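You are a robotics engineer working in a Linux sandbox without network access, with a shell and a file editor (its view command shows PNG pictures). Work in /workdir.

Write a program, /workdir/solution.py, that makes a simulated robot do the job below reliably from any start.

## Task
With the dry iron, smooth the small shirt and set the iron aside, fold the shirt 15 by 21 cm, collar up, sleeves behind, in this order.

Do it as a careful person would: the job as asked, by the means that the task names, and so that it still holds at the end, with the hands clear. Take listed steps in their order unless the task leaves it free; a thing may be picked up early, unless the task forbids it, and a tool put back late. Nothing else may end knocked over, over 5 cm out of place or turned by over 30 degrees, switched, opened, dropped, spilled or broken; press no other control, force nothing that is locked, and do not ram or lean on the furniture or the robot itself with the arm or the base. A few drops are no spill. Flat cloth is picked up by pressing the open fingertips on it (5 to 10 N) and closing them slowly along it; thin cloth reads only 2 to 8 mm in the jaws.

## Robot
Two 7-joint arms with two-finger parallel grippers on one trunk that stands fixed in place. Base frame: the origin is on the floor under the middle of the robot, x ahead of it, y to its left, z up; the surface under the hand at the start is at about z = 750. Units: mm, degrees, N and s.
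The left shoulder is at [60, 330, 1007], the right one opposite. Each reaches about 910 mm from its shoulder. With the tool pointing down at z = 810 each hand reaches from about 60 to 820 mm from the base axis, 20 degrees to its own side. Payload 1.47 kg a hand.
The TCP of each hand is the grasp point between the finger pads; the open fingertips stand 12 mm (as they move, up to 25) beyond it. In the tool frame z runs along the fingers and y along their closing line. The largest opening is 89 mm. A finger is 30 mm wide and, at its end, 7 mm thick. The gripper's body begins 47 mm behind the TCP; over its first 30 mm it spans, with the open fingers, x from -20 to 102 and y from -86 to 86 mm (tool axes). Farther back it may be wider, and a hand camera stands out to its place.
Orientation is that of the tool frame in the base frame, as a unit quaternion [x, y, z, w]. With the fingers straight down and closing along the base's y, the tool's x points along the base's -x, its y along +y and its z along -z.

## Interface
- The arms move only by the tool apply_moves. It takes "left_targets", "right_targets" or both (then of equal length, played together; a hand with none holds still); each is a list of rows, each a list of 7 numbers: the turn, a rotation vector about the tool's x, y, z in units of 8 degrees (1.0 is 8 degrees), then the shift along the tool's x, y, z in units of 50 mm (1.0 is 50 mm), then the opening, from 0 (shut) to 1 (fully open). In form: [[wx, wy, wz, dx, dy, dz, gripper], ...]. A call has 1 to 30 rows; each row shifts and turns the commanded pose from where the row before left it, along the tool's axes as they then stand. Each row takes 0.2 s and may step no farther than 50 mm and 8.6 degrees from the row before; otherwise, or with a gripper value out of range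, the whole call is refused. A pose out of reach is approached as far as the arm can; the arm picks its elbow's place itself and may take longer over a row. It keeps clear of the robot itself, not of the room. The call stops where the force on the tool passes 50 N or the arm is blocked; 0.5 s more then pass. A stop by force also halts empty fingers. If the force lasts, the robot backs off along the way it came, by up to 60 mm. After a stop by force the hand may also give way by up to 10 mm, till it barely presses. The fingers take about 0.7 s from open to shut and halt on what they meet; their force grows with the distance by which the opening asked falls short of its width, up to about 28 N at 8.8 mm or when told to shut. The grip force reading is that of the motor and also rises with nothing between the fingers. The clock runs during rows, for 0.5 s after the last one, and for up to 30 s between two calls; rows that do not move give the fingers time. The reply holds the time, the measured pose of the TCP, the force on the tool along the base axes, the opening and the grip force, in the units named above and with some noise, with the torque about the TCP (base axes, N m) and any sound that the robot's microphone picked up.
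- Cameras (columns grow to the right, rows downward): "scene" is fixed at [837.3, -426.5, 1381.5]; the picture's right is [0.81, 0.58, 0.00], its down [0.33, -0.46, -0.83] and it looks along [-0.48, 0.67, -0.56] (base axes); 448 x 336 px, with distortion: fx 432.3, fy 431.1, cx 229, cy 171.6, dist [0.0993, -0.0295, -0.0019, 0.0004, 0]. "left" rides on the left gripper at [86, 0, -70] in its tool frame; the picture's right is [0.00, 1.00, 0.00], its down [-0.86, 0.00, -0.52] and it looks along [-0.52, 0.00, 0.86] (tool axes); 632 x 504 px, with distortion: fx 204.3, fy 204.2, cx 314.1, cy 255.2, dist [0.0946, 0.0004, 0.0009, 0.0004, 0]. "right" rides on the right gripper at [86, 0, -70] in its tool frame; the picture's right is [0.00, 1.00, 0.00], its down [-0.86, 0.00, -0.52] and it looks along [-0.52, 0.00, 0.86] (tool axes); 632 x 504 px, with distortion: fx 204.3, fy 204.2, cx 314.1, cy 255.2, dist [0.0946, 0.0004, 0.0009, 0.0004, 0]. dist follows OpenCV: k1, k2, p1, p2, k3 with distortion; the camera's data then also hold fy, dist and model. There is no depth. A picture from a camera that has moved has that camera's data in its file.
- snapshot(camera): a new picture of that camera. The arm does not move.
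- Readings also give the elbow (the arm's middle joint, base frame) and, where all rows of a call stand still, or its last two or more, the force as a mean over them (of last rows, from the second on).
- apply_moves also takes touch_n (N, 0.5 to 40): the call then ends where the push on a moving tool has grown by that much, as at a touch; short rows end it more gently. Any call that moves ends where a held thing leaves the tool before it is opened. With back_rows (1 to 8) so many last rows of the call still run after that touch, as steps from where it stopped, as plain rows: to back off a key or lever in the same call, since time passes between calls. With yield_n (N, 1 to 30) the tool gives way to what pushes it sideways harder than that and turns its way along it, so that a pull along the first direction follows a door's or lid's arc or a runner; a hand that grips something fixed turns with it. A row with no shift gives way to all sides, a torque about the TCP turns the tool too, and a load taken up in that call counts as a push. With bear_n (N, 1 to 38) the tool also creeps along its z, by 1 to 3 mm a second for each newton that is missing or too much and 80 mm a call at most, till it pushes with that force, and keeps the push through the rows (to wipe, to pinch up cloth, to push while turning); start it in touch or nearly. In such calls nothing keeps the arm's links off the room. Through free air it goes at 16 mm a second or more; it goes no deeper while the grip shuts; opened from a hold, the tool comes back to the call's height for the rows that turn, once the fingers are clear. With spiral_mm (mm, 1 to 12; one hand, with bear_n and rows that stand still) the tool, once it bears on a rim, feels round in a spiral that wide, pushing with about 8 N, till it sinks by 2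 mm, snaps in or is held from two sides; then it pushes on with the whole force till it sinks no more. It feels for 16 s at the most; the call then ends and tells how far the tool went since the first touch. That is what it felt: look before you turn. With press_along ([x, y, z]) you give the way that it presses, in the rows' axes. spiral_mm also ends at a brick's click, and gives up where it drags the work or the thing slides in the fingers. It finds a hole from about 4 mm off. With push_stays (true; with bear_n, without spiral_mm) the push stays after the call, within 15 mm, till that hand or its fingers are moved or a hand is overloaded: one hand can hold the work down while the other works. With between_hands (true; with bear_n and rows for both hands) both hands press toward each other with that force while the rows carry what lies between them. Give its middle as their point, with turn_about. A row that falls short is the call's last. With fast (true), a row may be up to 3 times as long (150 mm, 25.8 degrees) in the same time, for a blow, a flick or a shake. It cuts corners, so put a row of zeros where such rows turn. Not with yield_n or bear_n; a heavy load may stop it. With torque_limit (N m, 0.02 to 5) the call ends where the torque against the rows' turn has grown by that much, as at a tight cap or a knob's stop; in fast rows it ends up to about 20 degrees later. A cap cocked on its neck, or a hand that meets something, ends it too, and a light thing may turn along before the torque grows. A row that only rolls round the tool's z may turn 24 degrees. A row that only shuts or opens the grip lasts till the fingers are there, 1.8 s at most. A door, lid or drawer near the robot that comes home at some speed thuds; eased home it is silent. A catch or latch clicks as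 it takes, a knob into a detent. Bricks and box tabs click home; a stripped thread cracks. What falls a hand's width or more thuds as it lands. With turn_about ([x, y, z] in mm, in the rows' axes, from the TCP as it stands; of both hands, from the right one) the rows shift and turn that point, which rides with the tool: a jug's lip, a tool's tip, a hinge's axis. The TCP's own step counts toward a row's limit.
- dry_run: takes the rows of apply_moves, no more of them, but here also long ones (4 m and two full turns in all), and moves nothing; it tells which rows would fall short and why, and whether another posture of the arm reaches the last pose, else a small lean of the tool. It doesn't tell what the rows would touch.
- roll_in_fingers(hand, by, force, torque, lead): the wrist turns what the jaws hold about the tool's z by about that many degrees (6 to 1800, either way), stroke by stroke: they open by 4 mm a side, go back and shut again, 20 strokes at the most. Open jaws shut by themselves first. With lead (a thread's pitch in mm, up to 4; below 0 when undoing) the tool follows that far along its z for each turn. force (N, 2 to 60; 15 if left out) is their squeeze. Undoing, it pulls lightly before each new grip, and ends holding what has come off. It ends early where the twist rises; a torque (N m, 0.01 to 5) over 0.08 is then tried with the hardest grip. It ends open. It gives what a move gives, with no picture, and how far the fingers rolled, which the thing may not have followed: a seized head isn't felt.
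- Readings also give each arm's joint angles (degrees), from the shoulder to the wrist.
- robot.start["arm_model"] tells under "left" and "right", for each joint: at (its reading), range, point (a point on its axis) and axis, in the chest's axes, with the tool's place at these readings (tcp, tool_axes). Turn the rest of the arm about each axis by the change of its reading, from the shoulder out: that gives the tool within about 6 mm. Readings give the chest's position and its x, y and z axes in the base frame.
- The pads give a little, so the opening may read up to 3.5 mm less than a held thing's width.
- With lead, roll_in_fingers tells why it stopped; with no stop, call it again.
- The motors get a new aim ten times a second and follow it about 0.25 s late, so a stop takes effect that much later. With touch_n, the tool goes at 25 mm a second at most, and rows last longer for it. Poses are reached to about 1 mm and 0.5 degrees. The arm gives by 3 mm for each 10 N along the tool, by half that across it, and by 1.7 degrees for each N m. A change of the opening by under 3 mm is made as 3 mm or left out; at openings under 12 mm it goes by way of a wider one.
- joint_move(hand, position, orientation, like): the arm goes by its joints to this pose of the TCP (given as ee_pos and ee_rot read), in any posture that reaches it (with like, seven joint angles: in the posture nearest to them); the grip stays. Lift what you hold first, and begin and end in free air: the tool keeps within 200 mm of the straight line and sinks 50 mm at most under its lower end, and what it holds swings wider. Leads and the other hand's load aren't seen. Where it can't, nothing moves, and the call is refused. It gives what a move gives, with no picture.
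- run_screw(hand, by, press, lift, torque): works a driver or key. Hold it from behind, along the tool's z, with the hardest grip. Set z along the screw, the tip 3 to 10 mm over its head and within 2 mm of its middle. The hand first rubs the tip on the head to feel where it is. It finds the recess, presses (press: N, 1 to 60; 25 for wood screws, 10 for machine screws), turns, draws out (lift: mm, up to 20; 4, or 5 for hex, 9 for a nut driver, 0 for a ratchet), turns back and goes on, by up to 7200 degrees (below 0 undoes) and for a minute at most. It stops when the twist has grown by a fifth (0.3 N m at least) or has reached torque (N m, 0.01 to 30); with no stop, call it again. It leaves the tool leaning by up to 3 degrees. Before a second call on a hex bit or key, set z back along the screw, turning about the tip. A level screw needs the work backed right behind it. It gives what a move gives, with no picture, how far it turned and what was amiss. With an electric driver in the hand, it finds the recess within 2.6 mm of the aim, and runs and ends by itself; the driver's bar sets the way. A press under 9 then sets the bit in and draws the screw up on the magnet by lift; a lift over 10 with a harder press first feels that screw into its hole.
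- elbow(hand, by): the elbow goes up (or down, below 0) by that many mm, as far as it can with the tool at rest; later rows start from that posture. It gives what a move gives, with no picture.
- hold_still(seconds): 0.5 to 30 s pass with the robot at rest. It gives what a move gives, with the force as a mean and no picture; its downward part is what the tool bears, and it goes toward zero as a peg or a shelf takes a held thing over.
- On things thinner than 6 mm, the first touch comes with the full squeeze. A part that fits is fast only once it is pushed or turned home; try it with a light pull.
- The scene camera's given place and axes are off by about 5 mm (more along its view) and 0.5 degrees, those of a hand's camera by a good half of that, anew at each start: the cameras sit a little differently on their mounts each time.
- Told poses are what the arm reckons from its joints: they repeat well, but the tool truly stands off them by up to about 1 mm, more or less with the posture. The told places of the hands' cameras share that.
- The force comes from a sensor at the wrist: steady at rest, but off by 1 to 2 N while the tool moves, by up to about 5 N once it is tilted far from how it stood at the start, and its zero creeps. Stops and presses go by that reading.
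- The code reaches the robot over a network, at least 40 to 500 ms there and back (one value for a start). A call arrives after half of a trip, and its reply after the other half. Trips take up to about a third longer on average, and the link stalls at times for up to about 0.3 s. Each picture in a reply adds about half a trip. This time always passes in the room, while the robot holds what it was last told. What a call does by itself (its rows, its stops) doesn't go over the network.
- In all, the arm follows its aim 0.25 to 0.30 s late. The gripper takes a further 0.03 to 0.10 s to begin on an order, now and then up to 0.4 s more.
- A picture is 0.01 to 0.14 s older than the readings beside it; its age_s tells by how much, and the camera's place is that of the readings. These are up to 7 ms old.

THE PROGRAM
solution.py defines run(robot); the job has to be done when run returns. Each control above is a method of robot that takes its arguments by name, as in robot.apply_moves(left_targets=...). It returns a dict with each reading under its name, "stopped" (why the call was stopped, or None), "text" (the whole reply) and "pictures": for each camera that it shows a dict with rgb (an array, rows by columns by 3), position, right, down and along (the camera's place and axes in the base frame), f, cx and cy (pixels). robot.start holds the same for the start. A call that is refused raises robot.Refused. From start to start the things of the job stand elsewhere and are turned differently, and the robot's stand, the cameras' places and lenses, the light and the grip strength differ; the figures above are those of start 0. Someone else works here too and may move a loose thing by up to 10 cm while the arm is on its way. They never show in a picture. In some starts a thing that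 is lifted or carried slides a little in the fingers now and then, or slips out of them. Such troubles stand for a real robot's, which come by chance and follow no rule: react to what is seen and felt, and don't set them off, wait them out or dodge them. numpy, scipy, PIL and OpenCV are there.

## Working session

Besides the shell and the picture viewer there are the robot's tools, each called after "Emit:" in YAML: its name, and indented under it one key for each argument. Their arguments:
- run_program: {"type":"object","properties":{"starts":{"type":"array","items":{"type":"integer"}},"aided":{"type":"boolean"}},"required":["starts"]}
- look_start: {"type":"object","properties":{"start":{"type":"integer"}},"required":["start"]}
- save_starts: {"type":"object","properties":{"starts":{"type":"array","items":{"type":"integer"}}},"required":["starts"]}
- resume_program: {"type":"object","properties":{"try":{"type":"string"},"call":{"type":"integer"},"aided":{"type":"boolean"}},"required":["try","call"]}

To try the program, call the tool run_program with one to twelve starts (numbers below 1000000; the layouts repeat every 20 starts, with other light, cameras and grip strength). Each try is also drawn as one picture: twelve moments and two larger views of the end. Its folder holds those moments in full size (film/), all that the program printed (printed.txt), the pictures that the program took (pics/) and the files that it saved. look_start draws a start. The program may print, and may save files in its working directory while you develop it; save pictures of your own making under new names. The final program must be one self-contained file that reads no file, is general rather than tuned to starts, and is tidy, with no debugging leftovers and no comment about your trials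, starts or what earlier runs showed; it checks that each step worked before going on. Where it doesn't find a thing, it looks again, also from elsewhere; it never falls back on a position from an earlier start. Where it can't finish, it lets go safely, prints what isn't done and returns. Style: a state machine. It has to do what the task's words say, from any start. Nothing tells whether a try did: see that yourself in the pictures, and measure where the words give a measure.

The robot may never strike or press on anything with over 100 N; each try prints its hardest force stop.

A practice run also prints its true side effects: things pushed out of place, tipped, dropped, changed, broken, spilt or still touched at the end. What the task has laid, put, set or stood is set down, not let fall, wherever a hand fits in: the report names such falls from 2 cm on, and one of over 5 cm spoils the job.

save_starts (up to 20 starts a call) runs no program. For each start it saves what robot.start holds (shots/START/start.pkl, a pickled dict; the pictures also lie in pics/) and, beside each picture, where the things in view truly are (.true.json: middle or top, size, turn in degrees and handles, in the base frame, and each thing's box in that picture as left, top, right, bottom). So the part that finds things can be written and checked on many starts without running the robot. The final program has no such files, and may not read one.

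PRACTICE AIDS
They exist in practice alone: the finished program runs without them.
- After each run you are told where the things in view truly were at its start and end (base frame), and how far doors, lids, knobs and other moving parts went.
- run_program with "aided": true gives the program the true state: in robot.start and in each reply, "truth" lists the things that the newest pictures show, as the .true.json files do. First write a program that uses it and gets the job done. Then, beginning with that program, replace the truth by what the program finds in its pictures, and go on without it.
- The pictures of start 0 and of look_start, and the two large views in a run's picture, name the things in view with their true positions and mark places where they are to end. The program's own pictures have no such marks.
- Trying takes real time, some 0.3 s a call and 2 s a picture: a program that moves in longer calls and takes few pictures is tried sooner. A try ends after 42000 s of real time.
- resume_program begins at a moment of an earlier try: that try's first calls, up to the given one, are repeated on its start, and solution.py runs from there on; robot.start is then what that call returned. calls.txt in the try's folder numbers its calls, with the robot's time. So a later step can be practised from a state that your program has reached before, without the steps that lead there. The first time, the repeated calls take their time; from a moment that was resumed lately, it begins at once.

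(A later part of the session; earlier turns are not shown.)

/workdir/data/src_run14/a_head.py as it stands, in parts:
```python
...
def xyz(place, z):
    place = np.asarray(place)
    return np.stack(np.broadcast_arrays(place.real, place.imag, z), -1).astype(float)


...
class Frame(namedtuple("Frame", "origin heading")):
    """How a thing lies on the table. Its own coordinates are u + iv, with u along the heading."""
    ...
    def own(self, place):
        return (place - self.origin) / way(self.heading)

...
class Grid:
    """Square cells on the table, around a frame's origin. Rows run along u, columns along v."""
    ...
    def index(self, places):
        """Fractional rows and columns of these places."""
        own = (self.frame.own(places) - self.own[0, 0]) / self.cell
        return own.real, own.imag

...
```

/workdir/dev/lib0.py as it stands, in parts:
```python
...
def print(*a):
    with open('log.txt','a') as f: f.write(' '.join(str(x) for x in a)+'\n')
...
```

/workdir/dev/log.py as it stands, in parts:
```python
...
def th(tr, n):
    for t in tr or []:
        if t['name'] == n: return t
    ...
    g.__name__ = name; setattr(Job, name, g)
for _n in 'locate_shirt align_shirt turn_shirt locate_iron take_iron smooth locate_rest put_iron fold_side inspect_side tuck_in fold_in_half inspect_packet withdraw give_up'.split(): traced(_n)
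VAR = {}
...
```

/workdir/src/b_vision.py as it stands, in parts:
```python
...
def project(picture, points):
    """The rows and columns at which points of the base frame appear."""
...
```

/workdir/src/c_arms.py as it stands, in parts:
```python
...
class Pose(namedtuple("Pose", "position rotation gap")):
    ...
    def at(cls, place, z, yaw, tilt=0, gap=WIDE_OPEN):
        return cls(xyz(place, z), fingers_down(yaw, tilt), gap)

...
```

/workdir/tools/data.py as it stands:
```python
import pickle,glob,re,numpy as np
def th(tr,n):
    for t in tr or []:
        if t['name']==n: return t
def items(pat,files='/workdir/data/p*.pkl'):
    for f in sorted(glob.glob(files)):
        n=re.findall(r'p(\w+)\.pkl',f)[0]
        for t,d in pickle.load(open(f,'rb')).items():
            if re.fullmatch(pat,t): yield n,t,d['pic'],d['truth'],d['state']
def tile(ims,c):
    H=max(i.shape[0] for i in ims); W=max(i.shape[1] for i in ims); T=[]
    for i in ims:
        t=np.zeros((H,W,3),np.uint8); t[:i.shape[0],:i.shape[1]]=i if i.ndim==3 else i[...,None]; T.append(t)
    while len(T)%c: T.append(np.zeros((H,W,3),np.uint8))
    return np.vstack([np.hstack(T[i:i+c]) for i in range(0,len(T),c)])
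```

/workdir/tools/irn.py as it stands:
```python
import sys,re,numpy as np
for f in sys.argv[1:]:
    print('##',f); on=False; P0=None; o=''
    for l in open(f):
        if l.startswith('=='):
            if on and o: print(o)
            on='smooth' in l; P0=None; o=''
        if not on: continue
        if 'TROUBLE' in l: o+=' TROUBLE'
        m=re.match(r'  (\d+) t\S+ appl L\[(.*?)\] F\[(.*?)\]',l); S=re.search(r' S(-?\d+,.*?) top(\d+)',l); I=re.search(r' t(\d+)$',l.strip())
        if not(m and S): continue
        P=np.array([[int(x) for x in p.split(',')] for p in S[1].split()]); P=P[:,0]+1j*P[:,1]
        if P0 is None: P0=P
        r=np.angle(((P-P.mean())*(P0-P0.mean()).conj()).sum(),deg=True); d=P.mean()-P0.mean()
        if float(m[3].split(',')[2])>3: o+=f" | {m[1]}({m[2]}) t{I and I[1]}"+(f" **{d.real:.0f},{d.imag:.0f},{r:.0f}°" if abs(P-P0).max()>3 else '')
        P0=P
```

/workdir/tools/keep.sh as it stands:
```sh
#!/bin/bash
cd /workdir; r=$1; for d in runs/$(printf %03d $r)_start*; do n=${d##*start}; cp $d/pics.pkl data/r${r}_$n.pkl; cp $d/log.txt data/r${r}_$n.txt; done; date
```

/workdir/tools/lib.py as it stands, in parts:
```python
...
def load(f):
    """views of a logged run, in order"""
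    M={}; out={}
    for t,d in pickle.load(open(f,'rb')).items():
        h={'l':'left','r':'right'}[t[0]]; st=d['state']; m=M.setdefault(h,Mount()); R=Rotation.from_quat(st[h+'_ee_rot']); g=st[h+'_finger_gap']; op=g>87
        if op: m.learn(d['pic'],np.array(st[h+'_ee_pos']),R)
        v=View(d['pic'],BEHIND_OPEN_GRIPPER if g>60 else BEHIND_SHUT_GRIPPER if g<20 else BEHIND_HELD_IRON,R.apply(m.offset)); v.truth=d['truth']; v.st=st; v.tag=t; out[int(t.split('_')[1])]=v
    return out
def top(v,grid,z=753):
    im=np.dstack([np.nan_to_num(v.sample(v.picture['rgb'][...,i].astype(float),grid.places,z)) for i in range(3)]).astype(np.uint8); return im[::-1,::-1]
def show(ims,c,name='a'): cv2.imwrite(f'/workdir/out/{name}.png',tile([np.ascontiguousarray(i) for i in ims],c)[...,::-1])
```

Emit:
run_program:
  starts: [0,1,2,4,5,6,8,11,13,14,18,19]
  aided: true

```text
start 0: the program ran to its end; ended at 277 s after 114 calls; force stops 0; side effects: none; picture: runs/016_start0/film.png
truly, at the start (base frame, mm): dry iron middle [618.0, 350.0, 816.0], turned 0.0 degrees; small shirt middle [498.0, -21.0, 752.0], its own corners (two of the hem, then the upper outer ends) [[651.0, 159.0, 751.0], [699.0, -144.0, 751.0], [352.0, -177.0, 753.0], [311.0, 83.0, 753.0]], the middle of its top edge [299.0, -52.0, 756.0], 100% lying open; socket switch middle [568.0, 472.0, 797.0], turned to 11.0 degrees (shut -11.0, open 11.0); heat dial of the iron middle [666.0, 352.0, 876.0], turned to 270.0 degrees (shut 0.0, open 270.0); iron plug middle [635.0, 472.0, 800.0], turned 0.0 degrees; iron rest middle [618.0, 350.0, 755.0], turned -88.0 degrees; plastic hanger middle [750.0, 658.0, 1147.0], turned -90.0 degrees; handkerchief middle [626.0, -376.0, 751.0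], its own corners [[501.0, -245.0, 751.0], [492.0, -483.0, 752.0], [734.0, -496.0, 752.0], [744.0, -259.0, 751.0]], 100% lying open
truly, at the end (base frame, mm): dry iron middle [611.0, 350.0, 816.0], turned 1.0 degrees; small shirt middle [411.0, 84.0, 762.0], its own corners (two of the hem, then the upper outer ends) [[406.0, 167.0, 761.0], [439.0, 158.0, 762.0], [425.0, 152.0, 766.0], [414.0, 143.0, 765.0]], the middle of its top edge [405.0, 183.0, 763.0], 25% lying open; ironing basin middle [369.0, -535.0, 780.0], turned -91.0 degrees; socket switch middle [568.0, 472.0, 797.0], turned to 11.0 degrees (shut -11.0, open 11.0); water spray bottle middle [565.0, -715.0, 862.0], turned 180.0 degrees; yellow duster middle [564.0, -600.0, 753.0], its own corners [[495.0, -526.0, 753.0], [492.0, -664.0, 754.0], [629.0, -672.0, 753.0], [632.0, -534.0, 755.0]], 100% lying open; iron plug middle [635.0, 472.0, 800.0], turned 0.0 degrees; handkerchief middle [626.0, -376.0, 751.0], its own corners [[501.0, -245.0, 751.0], [492.0, -483.0, 752.0], [734.0, -496.0, 752.0], [744.0, -259.0, 751.0]], 100% lying open; heat dial of the iron middle [659.0, 352.0, 876.0], turned to 270.0 degrees (shut 0.0, open 270.0); iron rest middle [618.0, 350.0, 755.0], turned -88.0 degrees
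truly, parts that move: socket switch turns from -11 (shut) to 11 (open) degrees: 11 at the start, 11 to 11 on the way, 11 at the end; heat dial of the iron turns from 0 (shut) to 270 (open) degrees: 270 at the start, 270 to 270 on the way, 270 at the end
The shirt measures 144 by 236 mm.
Not done: folding the shirt to size.

start 1: the program ran to its end; ended at 325 s after 129 calls; force stops 0; side effects: none; picture: runs/016_start1/film.png
truly, at the start (base frame, mm): dry iron middle [618.0, 300.0, 816.0], turned 0.0 degrees; small shirt middle [504.0, -70.0, 752.0], its own corners (two of the hem, then the upper outer ends) [[347.0, -247.0, 751.0], [305.0, 57.0, 752.0], [652.0, 84.0, 753.0], [688.0, -176.0, 754.0]], the middle of its top edge [702.0, -42.0, 756.0], 100% lying open; heat dial of the iron middle [666.0, 302.0, 876.0], turned to 270.0 degrees (shut 0.0, open 270.0); socket switch middle [568.0, 422.0, 797.0], turned to 11.0 degrees (shut -11.0, open 11.0); iron rest middle [618.0, 300.0, 755.0], turned -88.0 degrees; iron plug middle [635.0, 422.0, 800.0], turned 0.0 degrees
truly, at the end (base frame, mm): dry iron middle [613.0, 301.0, 816.0], turned -1.0 degrees; small shirt middle [417.0, 33.0, 763.0], its own corners (two of the hem, then the upper outer ends) [[414.0, 117.0, 765.0], [426.0, 110.0, 771.0], [428.0, 94.0, 772.0], [401.0, 79.0, 764.0]], the middle of its top edge [419.0, 141.0, 775.0], 24% lying open; ironing basin middle [364.0, -577.0, 780.0], turned -94.0 degrees; socket switch middle [568.0, 422.0, 797.0], turned to 11.0 degrees (shut -11.0, open 11.0); yellow duster middle [564.0, -650.0, 753.0], its own corners [[495.0, -576.0, 753.0], [492.0, -714.0, 754.0], [629.0, -722.0, 753.0], [632.0, -584.0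, 755.0]], 100% lying open; water spray bottle middle [565.0, -765.0, 862.0], turned 180.0 degrees; handkerchief middle [626.0, -426.0, 751.0], its own corners [[501.0, -295.0, 751.0], [492.0, -533.0, 752.0], [734.0, -546.0, 752.0], [744.0, -309.0, 751.0]], 100% lying open; iron plug middle [635.0, 422.0, 800.0], turned 0.0 degrees; heat dial of the iron middle [661.0, 301.0, 876.0], turned to 270.0 degrees (shut 0.0, open 270.0)
truly, parts that move: heat dial of the iron turns from 0 (shut) to 270 (open) degrees: 270 at the start, 270 to 270 on the way, 270 at the end; socket switch turns from -11 (shut) to 11 (open) degrees: 11 at the start, 11 to 11 on the way, 11 at the end
The shirt measures 143 by 244 mm.
Not done: folding the shirt to size.

start 2: the program ran to its end; ended at 258 s after 111 calls; force stops 0; side effects: none; picture: runs/016_start2/film.png
truly, at the start (base frame, mm): dry iron middle [568.0, 250.0, 816.0], turned 0.0 degrees; small shirt middle [448.0, -120.0, 752.0], its own corners (two of the hem, then the upper outer ends) [[632.0, 27.0, 751.0], [621.0, -280.0, 752.0], [275.0, -245.0, 753.0], [284.0, 17.0, 753.0]], the middle of its top edge [247.0, -113.0, 756.0], 100% lying open; heat dial of the iron middle [616.0, 252.0, 876.0], turned to 270.0 degrees (shut 0.0, open 270.0); socket switch middle [518.0, 372.0, 797.0], turned to 11.0 degrees (shut -11.0, open 11.0); iron plug middle [585.0, 372.0, 800.0], turned 0.0 degrees; iron rest middle [568.0, 250.0, 755.0], turned -88.0 degrees
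truly, at the end (base frame, mm): dry iron middle [560.0, 248.0, 816.0], turned 2.0 degrees; small shirt middle [358.0, -16.0, 763.0], its own corners (two of the hem, then the upper outer ends) [[359.0, 71.0, 764.0], [370.0, 67.0, 769.0], [366.0, 45.0, 769.0], [351.0, 31.0, 767.0]], the middle of its top edge [352.0, 82.0, 762.0], 25% lying open; ironing basin middle [313.0, -640.0, 780.0], turned -95.0 degrees; socket switch middle [518.0, 372.0, 797.0], turned to 11.0 degrees (shut -11.0, open 11.0); handkerchief middle [576.0, -476.0, 751.0], its own corners [[451.0, -345.0, 751.0], [442.0, -583.0, 752.0], [684.0, -596.0, 752.0], [694.0, -359.0, 751.0]], 100% lying open; yellow duster middle [514.0, -700.0, 753.0], its own corners [[445.0, -626.0, 753.0], [442.0, -764.0, 754.0], [579.0, -772.0, 753.0], [582.0, -634.0, 755.0]], 100% lying open; water spray bottle middle [515.0, -815.0, 862.0], turned 180.0 degrees; heat dial of the iron middle [608.0, 251.0, 876.0], turned to 270.0 degrees (shut 0.0, open 270.0); plastic hanger middle [700.0, 558.0, 1147.0], turned -90.0 degrees; iron rest middle [568.0, 250.0, 755.0], turned -88.0 degrees
truly, parts that move: heat dial of the iron turns from 0 (shut) to 270 (open) degrees: 270 at the start, 270 to 270 on the way, 270 at the end; socket switch turns from -11 (shut) to 11 (open) degrees: 11 at the start, 11 to 11 on the way, 11 at the end
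The shirt measures 146 by 242 mm.
Not done: folding the shirt to size.

start 4: the program ran to its end; ended at 443 s after 185 calls; force stops 0; side effects: none; picture: runs/016_start4/film.png
truly, at the start (base frame, mm): dry iron middle [668.0, 301.0, 816.0], turned 0.0 degrees; small shirt middle [548.0, -71.0, 752.0], its own corners (two of the hem, then the upper outer ends) [[694.0, 115.0, 751.0], [754.0, -186.0, 751.0], [409.0, -232.0, 753.0], [357.0, 25.0, 754.0]], the middle of its top edge [351.0, -110.0, 756.0], 100% lying open; socket switch middle [618.0, 422.0, 797.0], turned to 11.0 degrees (shut -11.0, open 11.0); heat dial of the iron middle [716.0, 302.0, 876.0], turned to 270.0 degrees (shut 0.0, open 270.0); iron plug middle [685.0, 422.0, 800.0], turned 0.0 degrees; iron rest middle [668.0, 300.0, 755.0], turned -88.0 degrees
truly, at the end (base frame, mm): dry iron middle [670.0, 302.0, 816.0], turned -2.0 degrees; small shirt middle [467.0, 32.0, 762.0], its own corners (two of the hem, then the upper outer ends) [[459.0, 129.0, 764.0], [481.0, 125.0, 768.0], [471.0, 50.0, 764.0], [463.0, 81.0, 766.0]], the middle of its top edge [470.0, 127.0, 769.0], 27% lying open; ironing basin middle [409.0, -580.0, 780.0], turned -93.0 degrees; yellow duster middle [614.0, -650.0, 753.0], its own corners [[546.0, -576.0, 753.0], [542.0, -713.0, 754.0], [679.0, -722.0, 753.0], [683.0, -584.0, 755.0]], 100% lying open; water spray bottle middle [615.0, -765.0, 862.0], turned 180.0 degrees; water spray bottle trigger middle [646.0, -765.0, 930.0], turned to -0.0 degrees (shut 0.0, open 20.0); handkerchief middle [676.0, -426.0, 751.0], its own corners [[551.0, -295.0, 751.0], [542.0, -533.0, 752.0], [785.0, -546.0, 752.0], [794.0, -308.0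, 751.0]], 100% lying open
truly, parts that move: socket switch turns from -11 (shut) to 11 (open) degrees: 11 at the start, 11 to 11 on the way, 11 at the end; heat dial of the iron turns from 0 (shut) to 270 (open) degrees: 270 at the start, 270 to 270 on the way, 270 at the end; water spray bottle trigger turns from 0 (shut) to 20 (open) degrees: -0 at the start, -0 to -0 on the way, -0 at the end
The shirt measures 154 by 233 mm.

start 5: the program ran to its end; ended at 431 s after 202 calls; force stops 0; side effects: none; picture: runs/016_start5/film.png
truly, at the start (base frame, mm): dry iron middle [768.0, 250.0, 816.0], turned 0.0 degrees; small shirt middle [654.0, -120.0, 752.0], its own corners (two of the hem, then the upper outer ends) [[509.0, -306.0, 751.0], [447.0, -5.0, 751.0], [792.0, 43.0, 754.0], [845.0, -215.0, 754.0]], the middle of its top edge [850.0, -79.0, 756.0], 100% lying open
truly, at the end (base frame, mm): dry iron middle [767.0, 250.0, 816.0], turned 0.0 degrees; small shirt middle [501.0, -100.0, 756.0], its own corners (two of the hem, then the upper outer ends) [[477.0, 79.0, 765.0], [495.0, 64.0, 775.0], [521.0, -263.0, 768.0], [524.0, -258.0, 761.0]], the middle of its top edge [517.0, -293.0, 754.0], 45% lying open; ironing basin middle [512.0, -628.0, 780.0], turned -88.0 degrees
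truly, parts that move: heat dial of the iron turns from 0 (shut) to 270 (open) degrees: 270 at the start, 270 to 270 on the way, 270 at the end; socket switch turns from -11 (shut) to 11 (open) degrees: 11 at the start, 11 to 11 on the way, 11 at the end
fold_in_half: the cloth is not between the fingers
The shirt measures 142 by 418 mm.
fold_in_half: the cloth is not between the fingers
The shirt measures 140 by 420 mm.
fold_in_half: the cloth is not between the fingers
The shirt measures 140 by 420 mm.
fold_in_half: the cloth is not between the fingers
The shirt measures 140 by 420 mm.
fold_in_half: the cloth is not between the fingers
The shirt measures 140 by 420 mm.
fold_in_half: the cloth is not between the fingers
The shirt measures 140 by 418 mm.
fold_in_half: the cloth is not between the fingers
The shirt measures 140 by 420 mm.
fold_in_half: the cloth is not between the fingers
The shirt measures 140 by 420 mm.
Giving up at fold_in_half.
Not done: folding the shirt to size.

start 6: the program ran to its end; ended at 300 s after 127 calls; force stops 0; side effects: none; picture: runs/016_start6/film.png
truly, at the start (base frame, mm): dry iron middle [768.0, 400.0, 816.0], turned 0.0 degrees; small shirt middle [648.0, 30.0, 752.0], its own corners (two of the hem, then the upper outer ends) [[851.0, 150.0, 751.0], [797.0, -152.0, 751.0], [459.0, -70.0, 753.0], [505.0, 189.0, 754.0]], the middle of its top edge [450.0, 66.0, 756.0], 100% lying open
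truly, at the end (base frame, mm): dry iron middle [764.0, 399.0, 816.0], turned 2.0 degrees; small shirt middle [499.0, 142.0, 763.0], its own corners (two of the hem, then the upper outer ends) [[502.0, 221.0, 764.0], [535.0, 218.0, 758.0], [522.0, 189.0, 764.0], [479.0, 201.0, 758.0]], the middle of its top edge [496.0, 242.0, 771.0], 24% lying open; ironing basin middle [517.0, -458.0, 780.0], turned -87.0 degrees
truly, parts that move: heat dial of the iron turns from 0 (shut) to 270 (open) degrees: 270 at the start, 270 to 270 on the way, 270 at the end; socket switch turns from -11 (shut) to 11 (open) degrees: 11 at the start, 11 to 11 on the way, 11 at the end
The shirt measures 154 by 222 mm.

start 8: the program ran to its end; ended at 631 s after 257 calls; force stops 0; side effects: none; picture: runs/016_start8/film.png
truly, at the start (base frame, mm): dry iron middle [668.0, 400.0, 816.0], turned 0.0 degrees; small shirt middle [548.0, 30.0, 752.0], its own corners (two of the hem, then the upper outer ends) [[733.0, 176.0, 751.0], [721.0, -131.0, 751.0], [374.0, -95.0, 753.0], [385.0, 168.0, 754.0]], the middle of its top edge [347.0, 38.0, 756.0], 100% lying open; socket switch middle [618.0, 522.0, 797.0], turned to 11.0 degrees (shut -11.0, open 11.0); heat dial of the iron middle [716.0, 402.0, 876.0], turned to 270.0 degrees (shut 0.0, open 270.0); iron plug middle [685.0, 522.0, 800.0], turned 0.0 degrees; iron rest middle [668.0, 400.0, 755.0], turned -88.0 degrees
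truly, at the end (base frame, mm): dry iron middle [668.0, 401.0, 816.0], turned 0.0 degrees; small shirt middle [464.0, 78.0, 762.0], its own corners (two of the hem, then the upper outer ends) [[462.0, 162.0, 764.0], [476.0, 165.0, 765.0], [471.0, 130.0, 769.0], [435.0, 109.0, 758.0]], the middle of its top edge [460.0, 176.0, 765.0], 26% lying open; ironing basin middle [415.0, -486.0, 780.0], turned -95.0 degrees; water spray bottle middle [615.0, -665.0, 862.0], turned 180.0 degrees; yellow duster middle [614.0, -550.0, 753.0], its own corners [[545.0, -476.0, 753.0], [542.0, -614.0, 754.0], [679.0, -622.0, 753.0], [683.0, -484.0, 755.0]], 100% lying open; socket switch middle [618.0, 522.0, 797.0], turned to 11.0 degrees (shut -11.0, open 11.0)
truly, parts that move: socket switch turns from -11 (shut) to 11 (open) degrees: 11 at the start, 11 to 11 on the way, 11 at the end; heat dial of the iron turns from 0 (shut) to 270 (open) degrees: 270 at the start, 270 to 270 on the way, 270 at the end
smooth: a move was stopped: stopped in row 6 (left hand): the held thing left the tool; the commanded pose is now the measured one
The shirt measures 156 by 229 mm.

start 11: the program ran to its end; ended at 440 s after 202 calls; force stops 0; side effects: none; picture: runs/016_start11/film.png
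truly, at the start (base frame, mm): dry iron middle [668.0, 200.0, 816.0], turned 0.0 degrees; small shirt middle [548.0, -170.0, 752.0], its own corners (two of the hem, then the upper outer ends) [[727.0, -17.0, 751.0], [727.0, -324.0, 751.0], [379.0, -301.0, 753.0], [380.0, -38.0, 753.0]], the middle of its top edge [347.0, -170.0, 756.0], 100% lying open; socket switch middle [618.0, 322.0, 797.0], turned to 11.0 degrees (shut -11.0, open 11.0); heat dial of the iron middle [716.0, 202.0, 876.0], turned to 270.0 degrees (shut 0.0, open 270.0); iron plug middle [685.0, 322.0, 800.0], turned 0.0 degrees; iron rest middle [668.0, 200.0, 755.0], turned -88.0 degrees; handkerchief middle [676.0, -526.0, 751.0], its own corners [[551.0, -395.0, 751.0], [542.0, -633.0, 752.0], [784.0, -646.0, 752.0], [794.0, -409.0, 751.0]], 100% lying open
truly, at the end (base frame, mm): dry iron middle [668.0, 200.0, 816.0], turned -1.0 degrees; small shirt middle [465.0, -152.0, 756.0], its own corners (two of the hem, then the upper outer ends) [[457.0, 25.0, 764.0], [476.0, 16.0, 763.0], [494.0, -316.0, 766.0], [473.0, -315.0, 764.0]], the middle of its top edge [474.0, -347.0, 753.0], 46% lying open; ironing basin middle [404.0, -695.0, 780.0], turned -91.0 degrees; handkerchief middle [676.0, -526.0, 751.0], its own corners [[551.0, -395.0, 751.0], [542.0, -633.0, 752.0], [784.0, -646.0, 752.0], [794.0, -409.0, 751.0]], 100% lying open
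truly, parts that move: socket switch turns from -11 (shut) to 11 (open) degrees: 11 at the start, 11 to 11 on the way, 11 at the end; heat dial of the iron turns from 0 (shut) to 270 (open) degrees: 270 at the start, 270 to 270 on the way, 270 at the end
fold_in_half: the cloth is not between the fingers
The shirt measures 144 by 422 mm.
fold_in_half: the cloth is not between the fingers
The shirt measures 144 by 420 mm.
fold_in_half: the cloth is not between the fingers
The shirt measures 144 by 422 mm.
fold_in_half: the cloth is not between the fingers
The shirt measures 144 by 422 mm.
fold_in_half: the cloth is not between the fingers
The shirt measures 144 by 422 mm.
fold_in_half: the cloth is not between the fingers
The shirt measures 144 by 422 mm.
fold_in_half: the cloth is not between the fingers
The shirt measures 144 by 424 mm.
fold_in_half: the cloth is not between the fingers
The shirt measures 144 by 422 mm.
Giving up at fold_in_half.
Not done: folding the shirt to size.

start 13: the program ran to its end; ended at 408 s after 218 calls; force stops 0; side effects: none; picture: runs/016_start13/film.png
truly, at the start (base frame, mm): dry iron middle [618.0, 250.0, 816.0], turned 0.0 degrees; small shirt middle [504.0, -120.0, 752.0], its own corners (two of the hem, then the upper outer ends) [[333.0, -284.0, 751.0], [315.0, 23.0, 751.0], [663.0, 21.0, 753.0], [679.0, -241.0, 754.0]], the middle of its top edge [704.0, -108.0, 756.0], 100% lying open; socket switch middle [568.0, 372.0, 797.0], turned to 11.0 degrees (shut -11.0, open 11.0); heat dial of the iron middle [666.0, 252.0, 876.0], turned to 270.0 degrees (shut 0.0, open 270.0); iron plug middle [635.0, 372.0, 800.0], turned 0.0 degrees; iron rest middle [618.0, 250.0, 755.0], turned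 -88.0 degrees
truly, at the end (base frame, mm): dry iron middle [615.0, 251.0, 816.0], turned -1.0 degrees; small shirt middle [413.0, -95.0, 756.0], its own corners (two of the hem, then the upper outer ends) [[410.0, 79.0, 764.0], [442.0, 78.0, 758.0], [425.0, -258.0, 764.0], [403.0, -260.0, 769.0]], the middle of its top edge [419.0, -286.0, 754.0], 45% lying open; ironing basin middle [365.0, -636.0, 780.0], turned -92.0 degrees; socket switch middle [568.0, 372.0, 797.0], turned to 11.0 degrees (shut -11.0, open 11.0); handkerchief middle [626.0, -476.0, 751.0], its own corners [[501.0, -345.0, 751.0], [492.0, -583.0, 752.0], [734.0, -596.0, 752.0], [744.0, -359.0, 751.0]], 100% lying open; yellow duster middle [564.0, -700.0, 753.0], its own corners [[495.0, -626.0, 753.0], [492.0, -764.0, 754.0], [629.0, -772.0, 753.0], [632.0, -634.0, 755.0]], 100% lying open; iron plug middle [635.0, 372.0, 800.0], turned 0.0 degrees; water spray bottle middle [565.0, -815.0, 862.0], turned 180.0 degrees
truly, parts that move: socket switch turns from -11 (shut) to 11 (open) degrees: 11 at the start, 11 to 11 on the way, 11 at the end; heat dial of the iron turns from 0 (shut) to 270 (open) degrees: 270 at the start, 270 to 270 on the way, 270 at the end
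fold_in_half: the cloth is not between the fingers
The shirt measures 142 by 420 mm.
fold_in_half: the cloth is not between the fingers
The shirt measures 142 by 420 mm.
fold_in_half: the cloth is not between the fingers
The shirt measures 144 by 420 mm.
fold_in_half: the cloth is not between the fingers
The shirt measures 142 by 420 mm.
fold_in_half: the cloth is not between the fingers
The shirt measures 144 by 420 mm.
fold_in_half: the cloth is not between the fingers
The shirt measures 142 by 420 mm.
fold_in_half: the cloth is not between the fingers
The shirt measures 142 by 420 mm.
fold_in_half: the cloth is not between the fingers
The shirt measures 144 by 420 mm.
Giving up at fold_in_half.
Not done: folding the shirt to size.

start 14: the program ran to its end; ended at 426 s after 200 calls; force stops 0; side effects: none; picture: runs/016_start14/film.png
truly, at the start (base frame, mm): dry iron middle [718.0, 250.0, 816.0], turned 0.0 degrees; small shirt middle [598.0, -120.0, 752.0], its own corners (two of the hem, then the upper outer ends) [[799.0, 5.0, 751.0], [751.0, -299.0, 751.0], [411.0, -224.0, 753.0], [452.0, 36.0, 753.0]], the middle of its top edge [399.0, -89.0, 756.0], 100% lying open
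truly, at the end (base frame, mm): dry iron middle [720.0, 252.0, 816.0], turned 0.0 degrees; small shirt middle [476.0, -103.0, 756.0], its own corners (two of the hem, then the upper outer ends) [[468.0, 71.0, 765.0], [502.0, 70.0, 765.0], [490.0, -267.0, 764.0], [476.0, -268.0, 764.0]], the middle of its top edge [483.0, -299.0, 755.0], 46% lying open; ironing basin middle [467.0, -611.0, 780.0], turned -92.0 degrees
truly, parts that move: heat dial of the iron turns from 0 (shut) to 270 (open) degrees: 270 at the start, 270 to 270 on the way, 270 at the end; socket switch turns from -11 (shut) to 11 (open) degrees: 11 at the start, 11 to 11 on the way, 11 at the end
fold_in_half: the cloth is not between the fingers
The shirt measures 144 by 422 mm.
fold_in_half: the cloth is not between the fingers
The shirt measures 144 by 422 mm.
fold_in_half: the cloth is not between the fingers
The shirt measures 144 by 420 mm.
fold_in_half: the cloth is not between the fingers
The shirt measures 144 by 422 mm.
fold_in_half: the cloth is not between the fingers
The shirt measures 144 by 422 mm.
fold_in_half: the cloth is not between the fingers
The shirt measures 144 by 420 mm.
fold_in_half: the cloth is not between the fingers
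The shirt measures 144 by 422 mm.
fold_in_half: the cloth is not between the fingers
The shirt measures 144 by 420 mm.
Giving up at fold_in_half.
Not done: folding the shirt to size.

start 18: the program ran to its end; ended at 458 s after 229 calls; force stops 0; side effects: none; picture: runs/016_start18/film.png
truly, at the start (base frame, mm): dry iron middle [768.0, 400.0, 816.0], turned 0.0 degrees; small shirt middle [654.0, 29.0, 752.0], its own corners (two of the hem, then the upper outer ends) [[449.0, -89.0, 751.0], [505.0, 213.0, 751.0], [843.0, 128.0, 753.0], [795.0, -130.0, 753.0]], the middle of its top edge [851.0, -7.0, 756.0], 100% lying open; heat dial of the iron middle [816.0, 402.0, 876.0], turned to 270.0 degrees (shut 0.0, open 270.0); socket switch middle [718.0, 522.0, 797.0], turned to 11.0 degrees (shut -11.0, open 11.0); iron rest middle [768.0, 400.0, 755.0], turned -88.0 degrees
truly, at the end (base frame, mm): dry iron middle [764.0, 397.0, 816.0], turned 3.0 degrees; small shirt middle [508.0, 59.0, 756.0], its own corners (two of the hem, then the upper outer ends) [[490.0, 235.0, 764.0], [511.0, 232.0, 771.0], [545.0, -103.0, 764.0], [515.0, -106.0, 767.0]], the middle of its top edge [525.0, -139.0, 754.0], 47% lying open; ironing basin middle [506.0, -473.0, 780.0], turned -88.0 degrees
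truly, parts that move: heat dial of the iron turns from 0 (shut) to 270 (open) degrees: 270 at the start, 270 to 270 on the way, 270 at the end; socket switch turns from -11 (shut) to 11 (open) degrees: 11 at the start, 11 to 11 on the way, 11 at the end
fold_in_half: the cloth is not between the fingers
The shirt measures 146 by 420 mm.
fold_in_half: the cloth is not between the fingers
The shirt measures 148 by 420 mm.
fold_in_half: the cloth is not between the fingers
The shirt measures 146 by 420 mm.
fold_in_half: the cloth is not between the fingers
The shirt measures 146 by 420 mm.
fold_in_half: the cloth is not between the fingers
The shirt measures 148 by 420 mm.
fold_in_half: the cloth is not between the fingers
The shirt measures 148 by 418 mm.
fold_in_half: the cloth is not between the fingers
The shirt measures 148 by 420 mm.
fold_in_half: the cloth is not between the fingers
The shirt measures 146 by 418 mm.
Giving up at fold_in_half.
Not done: folding the shirt to size.

start 19: the program ran to its end; ended at 466 s after 227 calls; force stops 0; side effects: none; picture: runs/016_start19/film.png
truly, at the start (base frame, mm): dry iron middle [618.0, 350.0, 816.0], turned 0.0 degrees; small shirt middle [504.0, -20.0, 752.0], its own corners (two of the hem, then the upper outer ends) [[337.0, -187.0, 751.0], [313.0, 119.0, 751.0], [661.0, 124.0, 753.0], [681.0, -138.0, 754.0]], the middle of its top edge [704.0, -4.0, 756.0], 100% lying open; handkerchief middle [626.0, -376.0, 751.0], its own corners [[501.0, -245.0, 751.0], [492.0, -483.0, 752.0], [734.0, -496.0, 752.0], [744.0, -259.0, 751.0]], 100% lying open
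truly, at the end (base frame, mm): dry iron middle [610.0, 349.0, 816.0], turned 0.0 degrees; small shirt middle [410.0, 1.0, 756.0], its own corners (two of the hem, then the upper outer ends) [[411.0, 179.0, 764.0], [427.0, 174.0, 769.0], [418.0, -167.0, 763.0], [414.0, -160.0, 761.0]], the middle of its top edge [400.0, -197.0, 754.0], 46% lying open; ironing basin middle [365.0, -509.0, 780.0], turned -86.0 degrees; water spray bottle middle [565.0, -715.0, 862.0], turned 180.0 degrees; yellow duster middle [564.0, -600.0, 753.0], its own corners [[495.0, -526.0, 753.0], [492.0, -664.0, 754.0], [629.0, -672.0, 753.0], [632.0, -534.0, 755.0]], 100% lying open; iron plug middle [635.0, 472.0, 800.0], turned 0.0 degrees; handkerchief middle [626.0, -376.0, 751.0], its own corners [[501.0, -245.0, 751.0], [492.0, -483.0, 752.0], [734.0, -496.0, 752.0], [744.0, -259.0, 751.0]], 100% lying open; heat dial of the iron middle [658.0, 351.0, 876.0], turned to 270.0 degrees (shut 0.0, open 270.0); iron rest middle [618.0, 350.0, 755.0], turned -88.0 degrees
truly, parts that move: socket switch turns from -11 (shut) to 11 (open) degrees: 11 at the start, 11 to 11 on the way, 11 at the end; heat dial of the iron turns from 0 (shut) to 270 (open) degrees: 270 at the start, 270 to 270 on the way, 270 at the end
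fold_in_half: the cloth is not between the fingers
The shirt measures 148 by 420 mm.
fold_in_half: the cloth is not between the fingers
The shirt measures 148 by 420 mm.
fold_in_half: the cloth is not between the fingers
The shirt measures 148 by 418 mm.
fold_in_half: the cloth is not between the fingers
The shirt measures 148 by 418 mm.
fold_in_half: the cloth is not between the fingers
The shirt measures 148 by 416 mm.
fold_in_half: the cloth is not between the fingers
The shirt measures 148 by 418 mm.
fold_in_half: the cloth is not between the fingers
The shirt measures 148 by 418 mm.
fold_in_half: the cloth is not between the fingers
The shirt measures 148 by 420 mm.
Giving up at fold_in_half.
Not done: folding the shirt to size.
```

```bash
cd /workdir; tools/keep.sh 16; python3 tools/irn.py data/r16_*.txt | sed -E 's/ \| [0-9]+\([-0-9,]+\) t[0-9]+( \|)/\1/g; s/ \| [0-9]+\([-0-9,]+\) t[0-9]+( \|)/\1/g; s/ \| [0-9]+\([-0-9,]+\) t[0-9]+( \|)/\1/g' | cut -c1-300; for f in data/r16_*.txt; do echo $f $(grep '^==' $f | awk '{print $2}' | uniq -c | awk '{printf "%s%s ",$2,($1>1?"*"$1:"")}' | sed 's/locate_shirt align_shirt turn_shirt align_shirt locate_iron take_iron smooth/START/; s/locate_rest put_iron align_shirt/PUT/g; s/fold_side inspect_side/F/g; s/fold_in_half inspect_packet/H/g'); done
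```

```text
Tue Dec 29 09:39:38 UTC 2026
## data/r16_0.txt
 | 41(481,-26,846) t0 **2,-4,1° | 42(502,-31,846) t0 **0,-1,0° | 49(556,37,844) t0
## data/r16_1.txt
 | 40(420,-49,848) t0 **18,-37,2° | 44(600,12,847) t1 **8,18,-1° | 49(583,-64,845) t0 **1,0,0° | 50(673,-88,845) t0 **19,35,-1° | 51(513,7,845) t0
## data/r16_11.txt
 | 41(480,-174,846) t0 **2,-4,1° | 42(463,-214,845) t0 **1,-1,0° | 43(550,-114,846) t0 **-1,0,0° | 48(552,-112,842) t0
## data/r16_13.txt
 | 39(396,51,848) t0 **1,0,0° | 41(410,-110,848) t0 **18,-36,2° | 49(564,-97,844) t0 **0,4,0° | 50(624,-123,843) t0 **4,8,-1° | 51(493,-47,844) t0
## data/r16_14.txt
 | 40(524,-137,846) t0 **2,-4,1° | 41(584,-71,845) t0 **-1,-1,0° | 46(591,-67,841) t0
## data/r16_18.txt
 | 39(489,-6,848) t1 **15,-32,2° | 45(724,-24,849) t0
## data/r16_19.txt
 | 41(484,-24,847) t0 **0,-2,0° | 49(559,42,844) t0
## data/r16_2.txt
 | 40(400,-139,848) t0 **4,-9,1° | 47(473,-58,844) t0
## data/r16_4.txt
 | 47(602,-45,848) t0 **37,67,-2° | 48(544,-10,848) t0
 | 99(464,-93,847) t0 **16,-37,4° | 106(698,-122,847) t0 **0,3,0° | 107(552,-32,847) t0
## data/r16_5.txt
 | 40(526,-149,846) t0 **1,-1,0° | 48(647,-56,843) t0
## data/r16_6.txt
 | 40(582,59,848) t0 **23,-45,1° | 43(649,102,847) t0 **-1,0,0° | 47(718,48,844) t0 **26,44,-2° | 49(650,106,844) t0
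## data/r16_8.txt
 | 47(660,49,849) t0 **34,60,-2°
 TROUBLE
 | 123(544,190,849) t0 **-1,0,0° | 125(507,60,848) t0 **28,-51,2° | 127(593,40,848) t0 **-1,0,0° | 132(640,68,847) t0 **12,22,-0°
 | 184(494,31,848) t0 **23,-42,3° | 186(555,13,848) t0 **1,-1,-0° | 187(573,79,847) t0
data/r16_0.txt START PUT F F H withdraw
data/r16_1.txt START PUT turn_shirt align_shirt F F H withdraw
data/r16_11.txt START PUT F F H H H H H H H H give_up withdraw
data/r16_13.txt START PUT turn_shirt align_shirt F F H H H H H H H H give_up withdraw
data/r16_14.txt START PUT F F H H H H H H H H give_up withdraw
data/r16_18.txt START PUT F F H H H H H H H H give_up withdraw
data/r16_19.txt START PUT F F H H H H H H H H give_up withdraw
data/r16_2.txt START PUT F F H withdraw
data/r16_4.txt START PUT turn_shirt align_shirt locate_iron take_iron smooth PUT turn_shirt align_shirt F F H withdraw
data/r16_5.txt START PUT F F H H H H H H H H give_up withdraw
data/r16_6.txt START PUT turn_shirt align_shirt F F H withdraw
data/r16_8.txt START PUT turn_shirt align_shirt turn_shirt align_shirt locate_iron take_iron smooth take_iron smooth PUT turn_shirt align_shirt locate_iron take_iron smooth PUT F F H withdraw
```

```bash
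cd /workdir; for n in 0 2 6 1 8 4 5 19; do echo "#### $n $(head -1 data/r16_$n.txt | sed 's/.*;//')"; awk '/== fold_in_half/{c++} c==1{print} /== inspect_packet/{if(c==1) exit}' data/r16_$n.txt | grep appl | tail -n +3 | head -6 | sed -E 's/^ +[0-9]+ t[0-9.]+ appl //; s/ S[-0-9,]+ [-0-9,]+ [-0-9,]+ [-0-9,]+ / neck /' | cut -c1-120; done; cat > /tmp/a.py <<'E'
exec(open('/workdir/tools/lib.py').read())
ims=[]
for n in (0,2,6,1,8,4):
    V=load(f'data/r16_{n}.pkl'); ks=[k for k,v in V.items() if 'inspect_packet' in v.tag]; v=V[ks[0]]; S=Frame(*v.st['shirt']); t=th(v.truth,'small shirt')
    C=np.array(t['corners'])[:,:2]@[1,1j]; print(n,[round(abs(C[i]-C[i-1])) for i in range(4)],np.round(S.own(C)),t['top_z'])
    ims.append(top(v,Grid(Frame(S.at(-105),S.heading),150,110,0.75),765))
show(ims,6)
E
python3 /tmp/a.py
```

```text
#### 0 HalfFold.PINCH_U=186
L[421,-251,794] F[0.1,0.2,0.5] g45.6 neck 198,-7,6 top780
L[419,-217,780] F[0.0,0.0,0.4] g45.6 neck 186,-7,5 top778
L[418,-196,777] F[0.1,-0.5,6.4] g2.4 neck 186,-8,2 top780
L[402,203,792] F[-0.6,-0.1,-0.6] g2.0 neck -191,-0,10 top790
L[401,235,848] F[-0.6,-0.1,-0.6] g36.0 neck -191,1,13 top786
L[402,235,925] F[-0.5,-0.2,-0.5] g36.0 neck -191,1,13 top786
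#### 2 HalfFold.PINCH_U=186
R[355,-351,794] F[0.5,0.1,-0.2] g46.0 neck 198,-6,6 top780
R[354,-316,781] F[0.4,0.0,0.2] g46.0 neck 186,-7,5 top779
R[356,-293,778] F[0.7,0.0,6.2] g2.7 neck 184,-5,2 top780
R[354,102,792] F[0.8,0.5,0.3] g2.3 neck -186,-7,18 top788
R[354,136,850] F[0.4,0.4,-0.2] g35.7 neck -189,-5,12 top787
R[348,126,924] F[0.3,0.2,-0.7] g35.7 neck -189,-5,12 top787
#### 6 HalfFold.PINCH_U=186
L[508,-191,794] F[-0.1,0.0,0.4] g45.8 neck 203,2,6 top780
L[507,-156,779] F[-0.5,-0.2,0.2] g45.8 neck 185,2,4 top776
L[508,-135,778] F[-0.8,-0.6,6.8] g3.8 neck 184,4,1 top781
L[496,263,790] F[-0.3,-0.5,1.1] g2.1 neck -187,2,16 top793
L[494,296,849] F[-0.2,-0.2,0.8] g36.0 neck -190,-0,21 top790
L[495,296,924] F[0.0,-0.1,1.1] g36.0 neck -190,-0,21 top790
#### 1 HalfFold.PINCH_U=190
L[404,-303,795] F[0.0,0.1,0.1] g46.0 neck 204,-3,6 top781
L[404,-268,781] F[0.3,0.0,0.2] g45.6 neck 191,-3,6 top779
L[408,-248,778] F[0.3,-0.6,7.3] g1.9 neck 192,2,2 top782
L[416,160,794] F[0.4,0.4,-0.3] g1.9 neck -196,1,23 top789
L[416,192,850] F[0.5,0.4,-0.4] g36.0 neck -197,2,25 top790
L[415,192,925] F[0.3,0.4,-0.2] g36.0 neck -197,2,25 top790
#### 8 HalfFold.PINCH_U=190
L[477,-266,795] F[-0.3,0.0,0.8] g46.1 neck 191,1,2 top773
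L[477,-230,781] F[-0.4,0.1,0.4] g46.1 neck 191,1,2 top773
L[476,-211,777] F[-0.1,-0.1,6.2] g2.8 neck 192,2,1 top774
L[458,196,793] F[-0.8,0.0,0.1] g2.8 neck -196,-2,23 top796
L[459,229,851] F[-0.8,-0.2,0.3] g36.0 neck -195,-3,15 top783
L[459,229,925] F[-0.5,0.1,-0.1] g36.0 neck -195,-3,15 top783
#### 4 HalfFold.PINCH_U=198
L[451,-319,797] F[0.2,-0.6,-0.3] g45.8 neck 188,6,2 top777
L[452,-285,782] F[0.2,-0.7,-0.3] g45.8 neck 188,6,2 top777
L[455,-264,778] F[-1.3,0.4,6.9] g2.4 neck 188,7,1 top777
L[461,158,793] F[0.6,1.7,1.8] g2.4 neck -191,1,18 top789
L[463,190,852] F[1.3,2.0,1.8] g35.7 neck -191,-0,19 top786
L[463,191,925] F[0.3,1.2,1.6] g35.7 neck -191,-0,19 top786
#### 5 HalfFold.PINCH_U=190
R[519,-352,796] F[0.2,1.0,0.8] g46.5 neck 198,-6,6 top781
R[516,-318,783] F[0.2,0.8,0.8] g46.5 neck 193,-8,6 top778
R[516,-295,779] F[-0.5,0.4,8.1] g0.0 neck 194,-6,0 top778
R[516,-296,780] F[0.0,0.4,3.2] g30.1 neck 178,-5,0 top779
R[515,-294,920] F[0.1,0.9,0.8] g30.1 neck 190,-6,4 top781
#### 19 HalfFold.PINCH_U=194
L[398,-255,794] F[0.4,-0.4,0.3] g46.0 neck 198,-1,6 top781
L[399,-221,779] F[0.1,-0.7,0.3] g46.0 neck 192,-0,1 top777
L[402,-200,776] F[0.1,-1.4,6.6] g0.0 neck 194,2,0 top777
L[402,-200,777] F[0.2,-0.9,3.0] g29.9 neck 178,2,1 top777
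L[402,-199,919] F[0.2,-0.6,0.6] g29.9 neck 193,-0,4 top777
R[320,-500,1000] F[0.2,0.6,-0.2] g29.9 neck 193,-0,4 top777
0 [129, 202, 141, 208] [  -7.+63.j -209.+67.j -208.-74.j   -1.-66.j] 786.0
2 [131, 210, 142, 212] [   1.+65.j -209.+70.j -211.-72.j    1.-66.j] 787.0
6 [138, 208, 129, 207] [  -4.+71.j -211.+59.j -207.-70.j   -0.-67.j] 790.0
1 [133, 204, 140, 209] [  -0.+68.j -204.+70.j -205.-70.j    4.-65.j] 790.0
8 [141, 211, 140, 217] [ -10.+69.j -221.+69.j -221.-71.j   -4.-72.j] 783.0
4 [134, 214, 153, 219] [ -11.+66.j -224.+76.j -224.-77.j   -5.-68.j] 786.0
```

View /workdir/out/a.png

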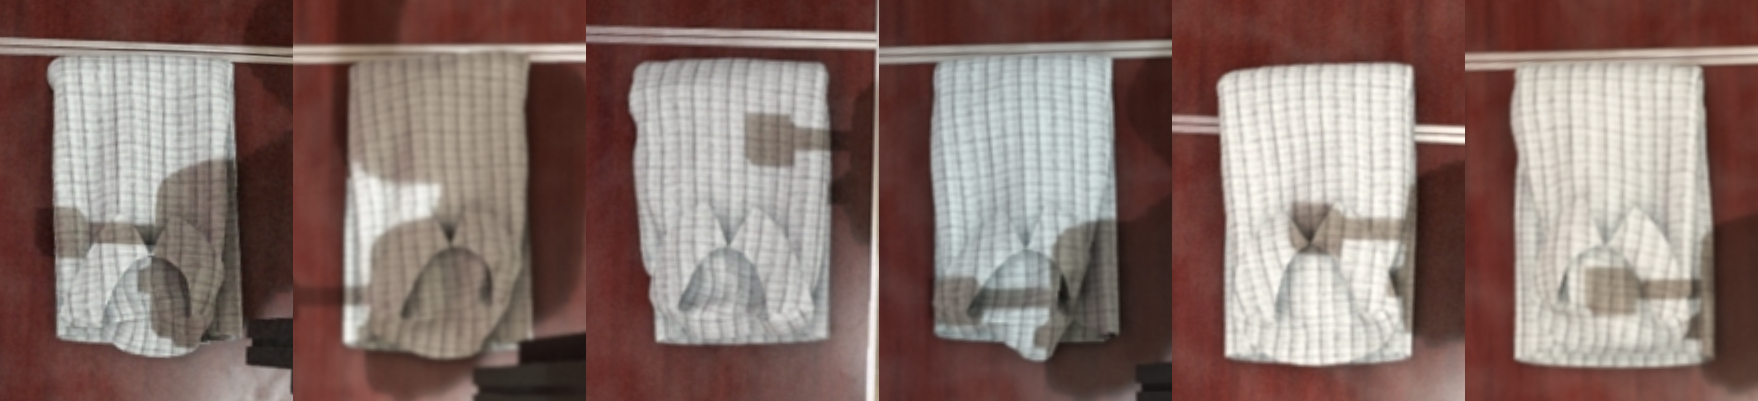

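```bash
cd /workdir; cat > /tmp/a.py <<'E'
exec(open('/workdir/tools/lib.py').read())
ims=[]
def crop(v,P,z,r=70,s=3):
    y,x=project(v.picture,xyz(P,z)); y,x=int(y),int(x); im=np.pad(v.picture['rgb'],((r,r),(r,r),(0,0)))[y:y+2*r,x:x+2*r]; return cv2.resize(im,None,fx=s,fy=s,interpolation=cv2.INTER_CUBIC)
for n in (0,6,8):
    V=load(f'data/r16_{n}.pkl'); k=[k for k,v in V.items() if 'fold_in_half' in v.tag][0]; ks=list(V); i=ks.index(k)
    for kk,r,s in ((ks[i-2],47,4),(ks[i-1],47,4),(k,94,2),(ks[i+2],47,4)):
        v=V[kk]; t=th(v.truth,'small shirt'); ims.append(crop(v,complex(*t['neck'][:2]),765,r,s))
show(ims,4)
E
python3 /tmp/a.py
```

```text
(no output)
```

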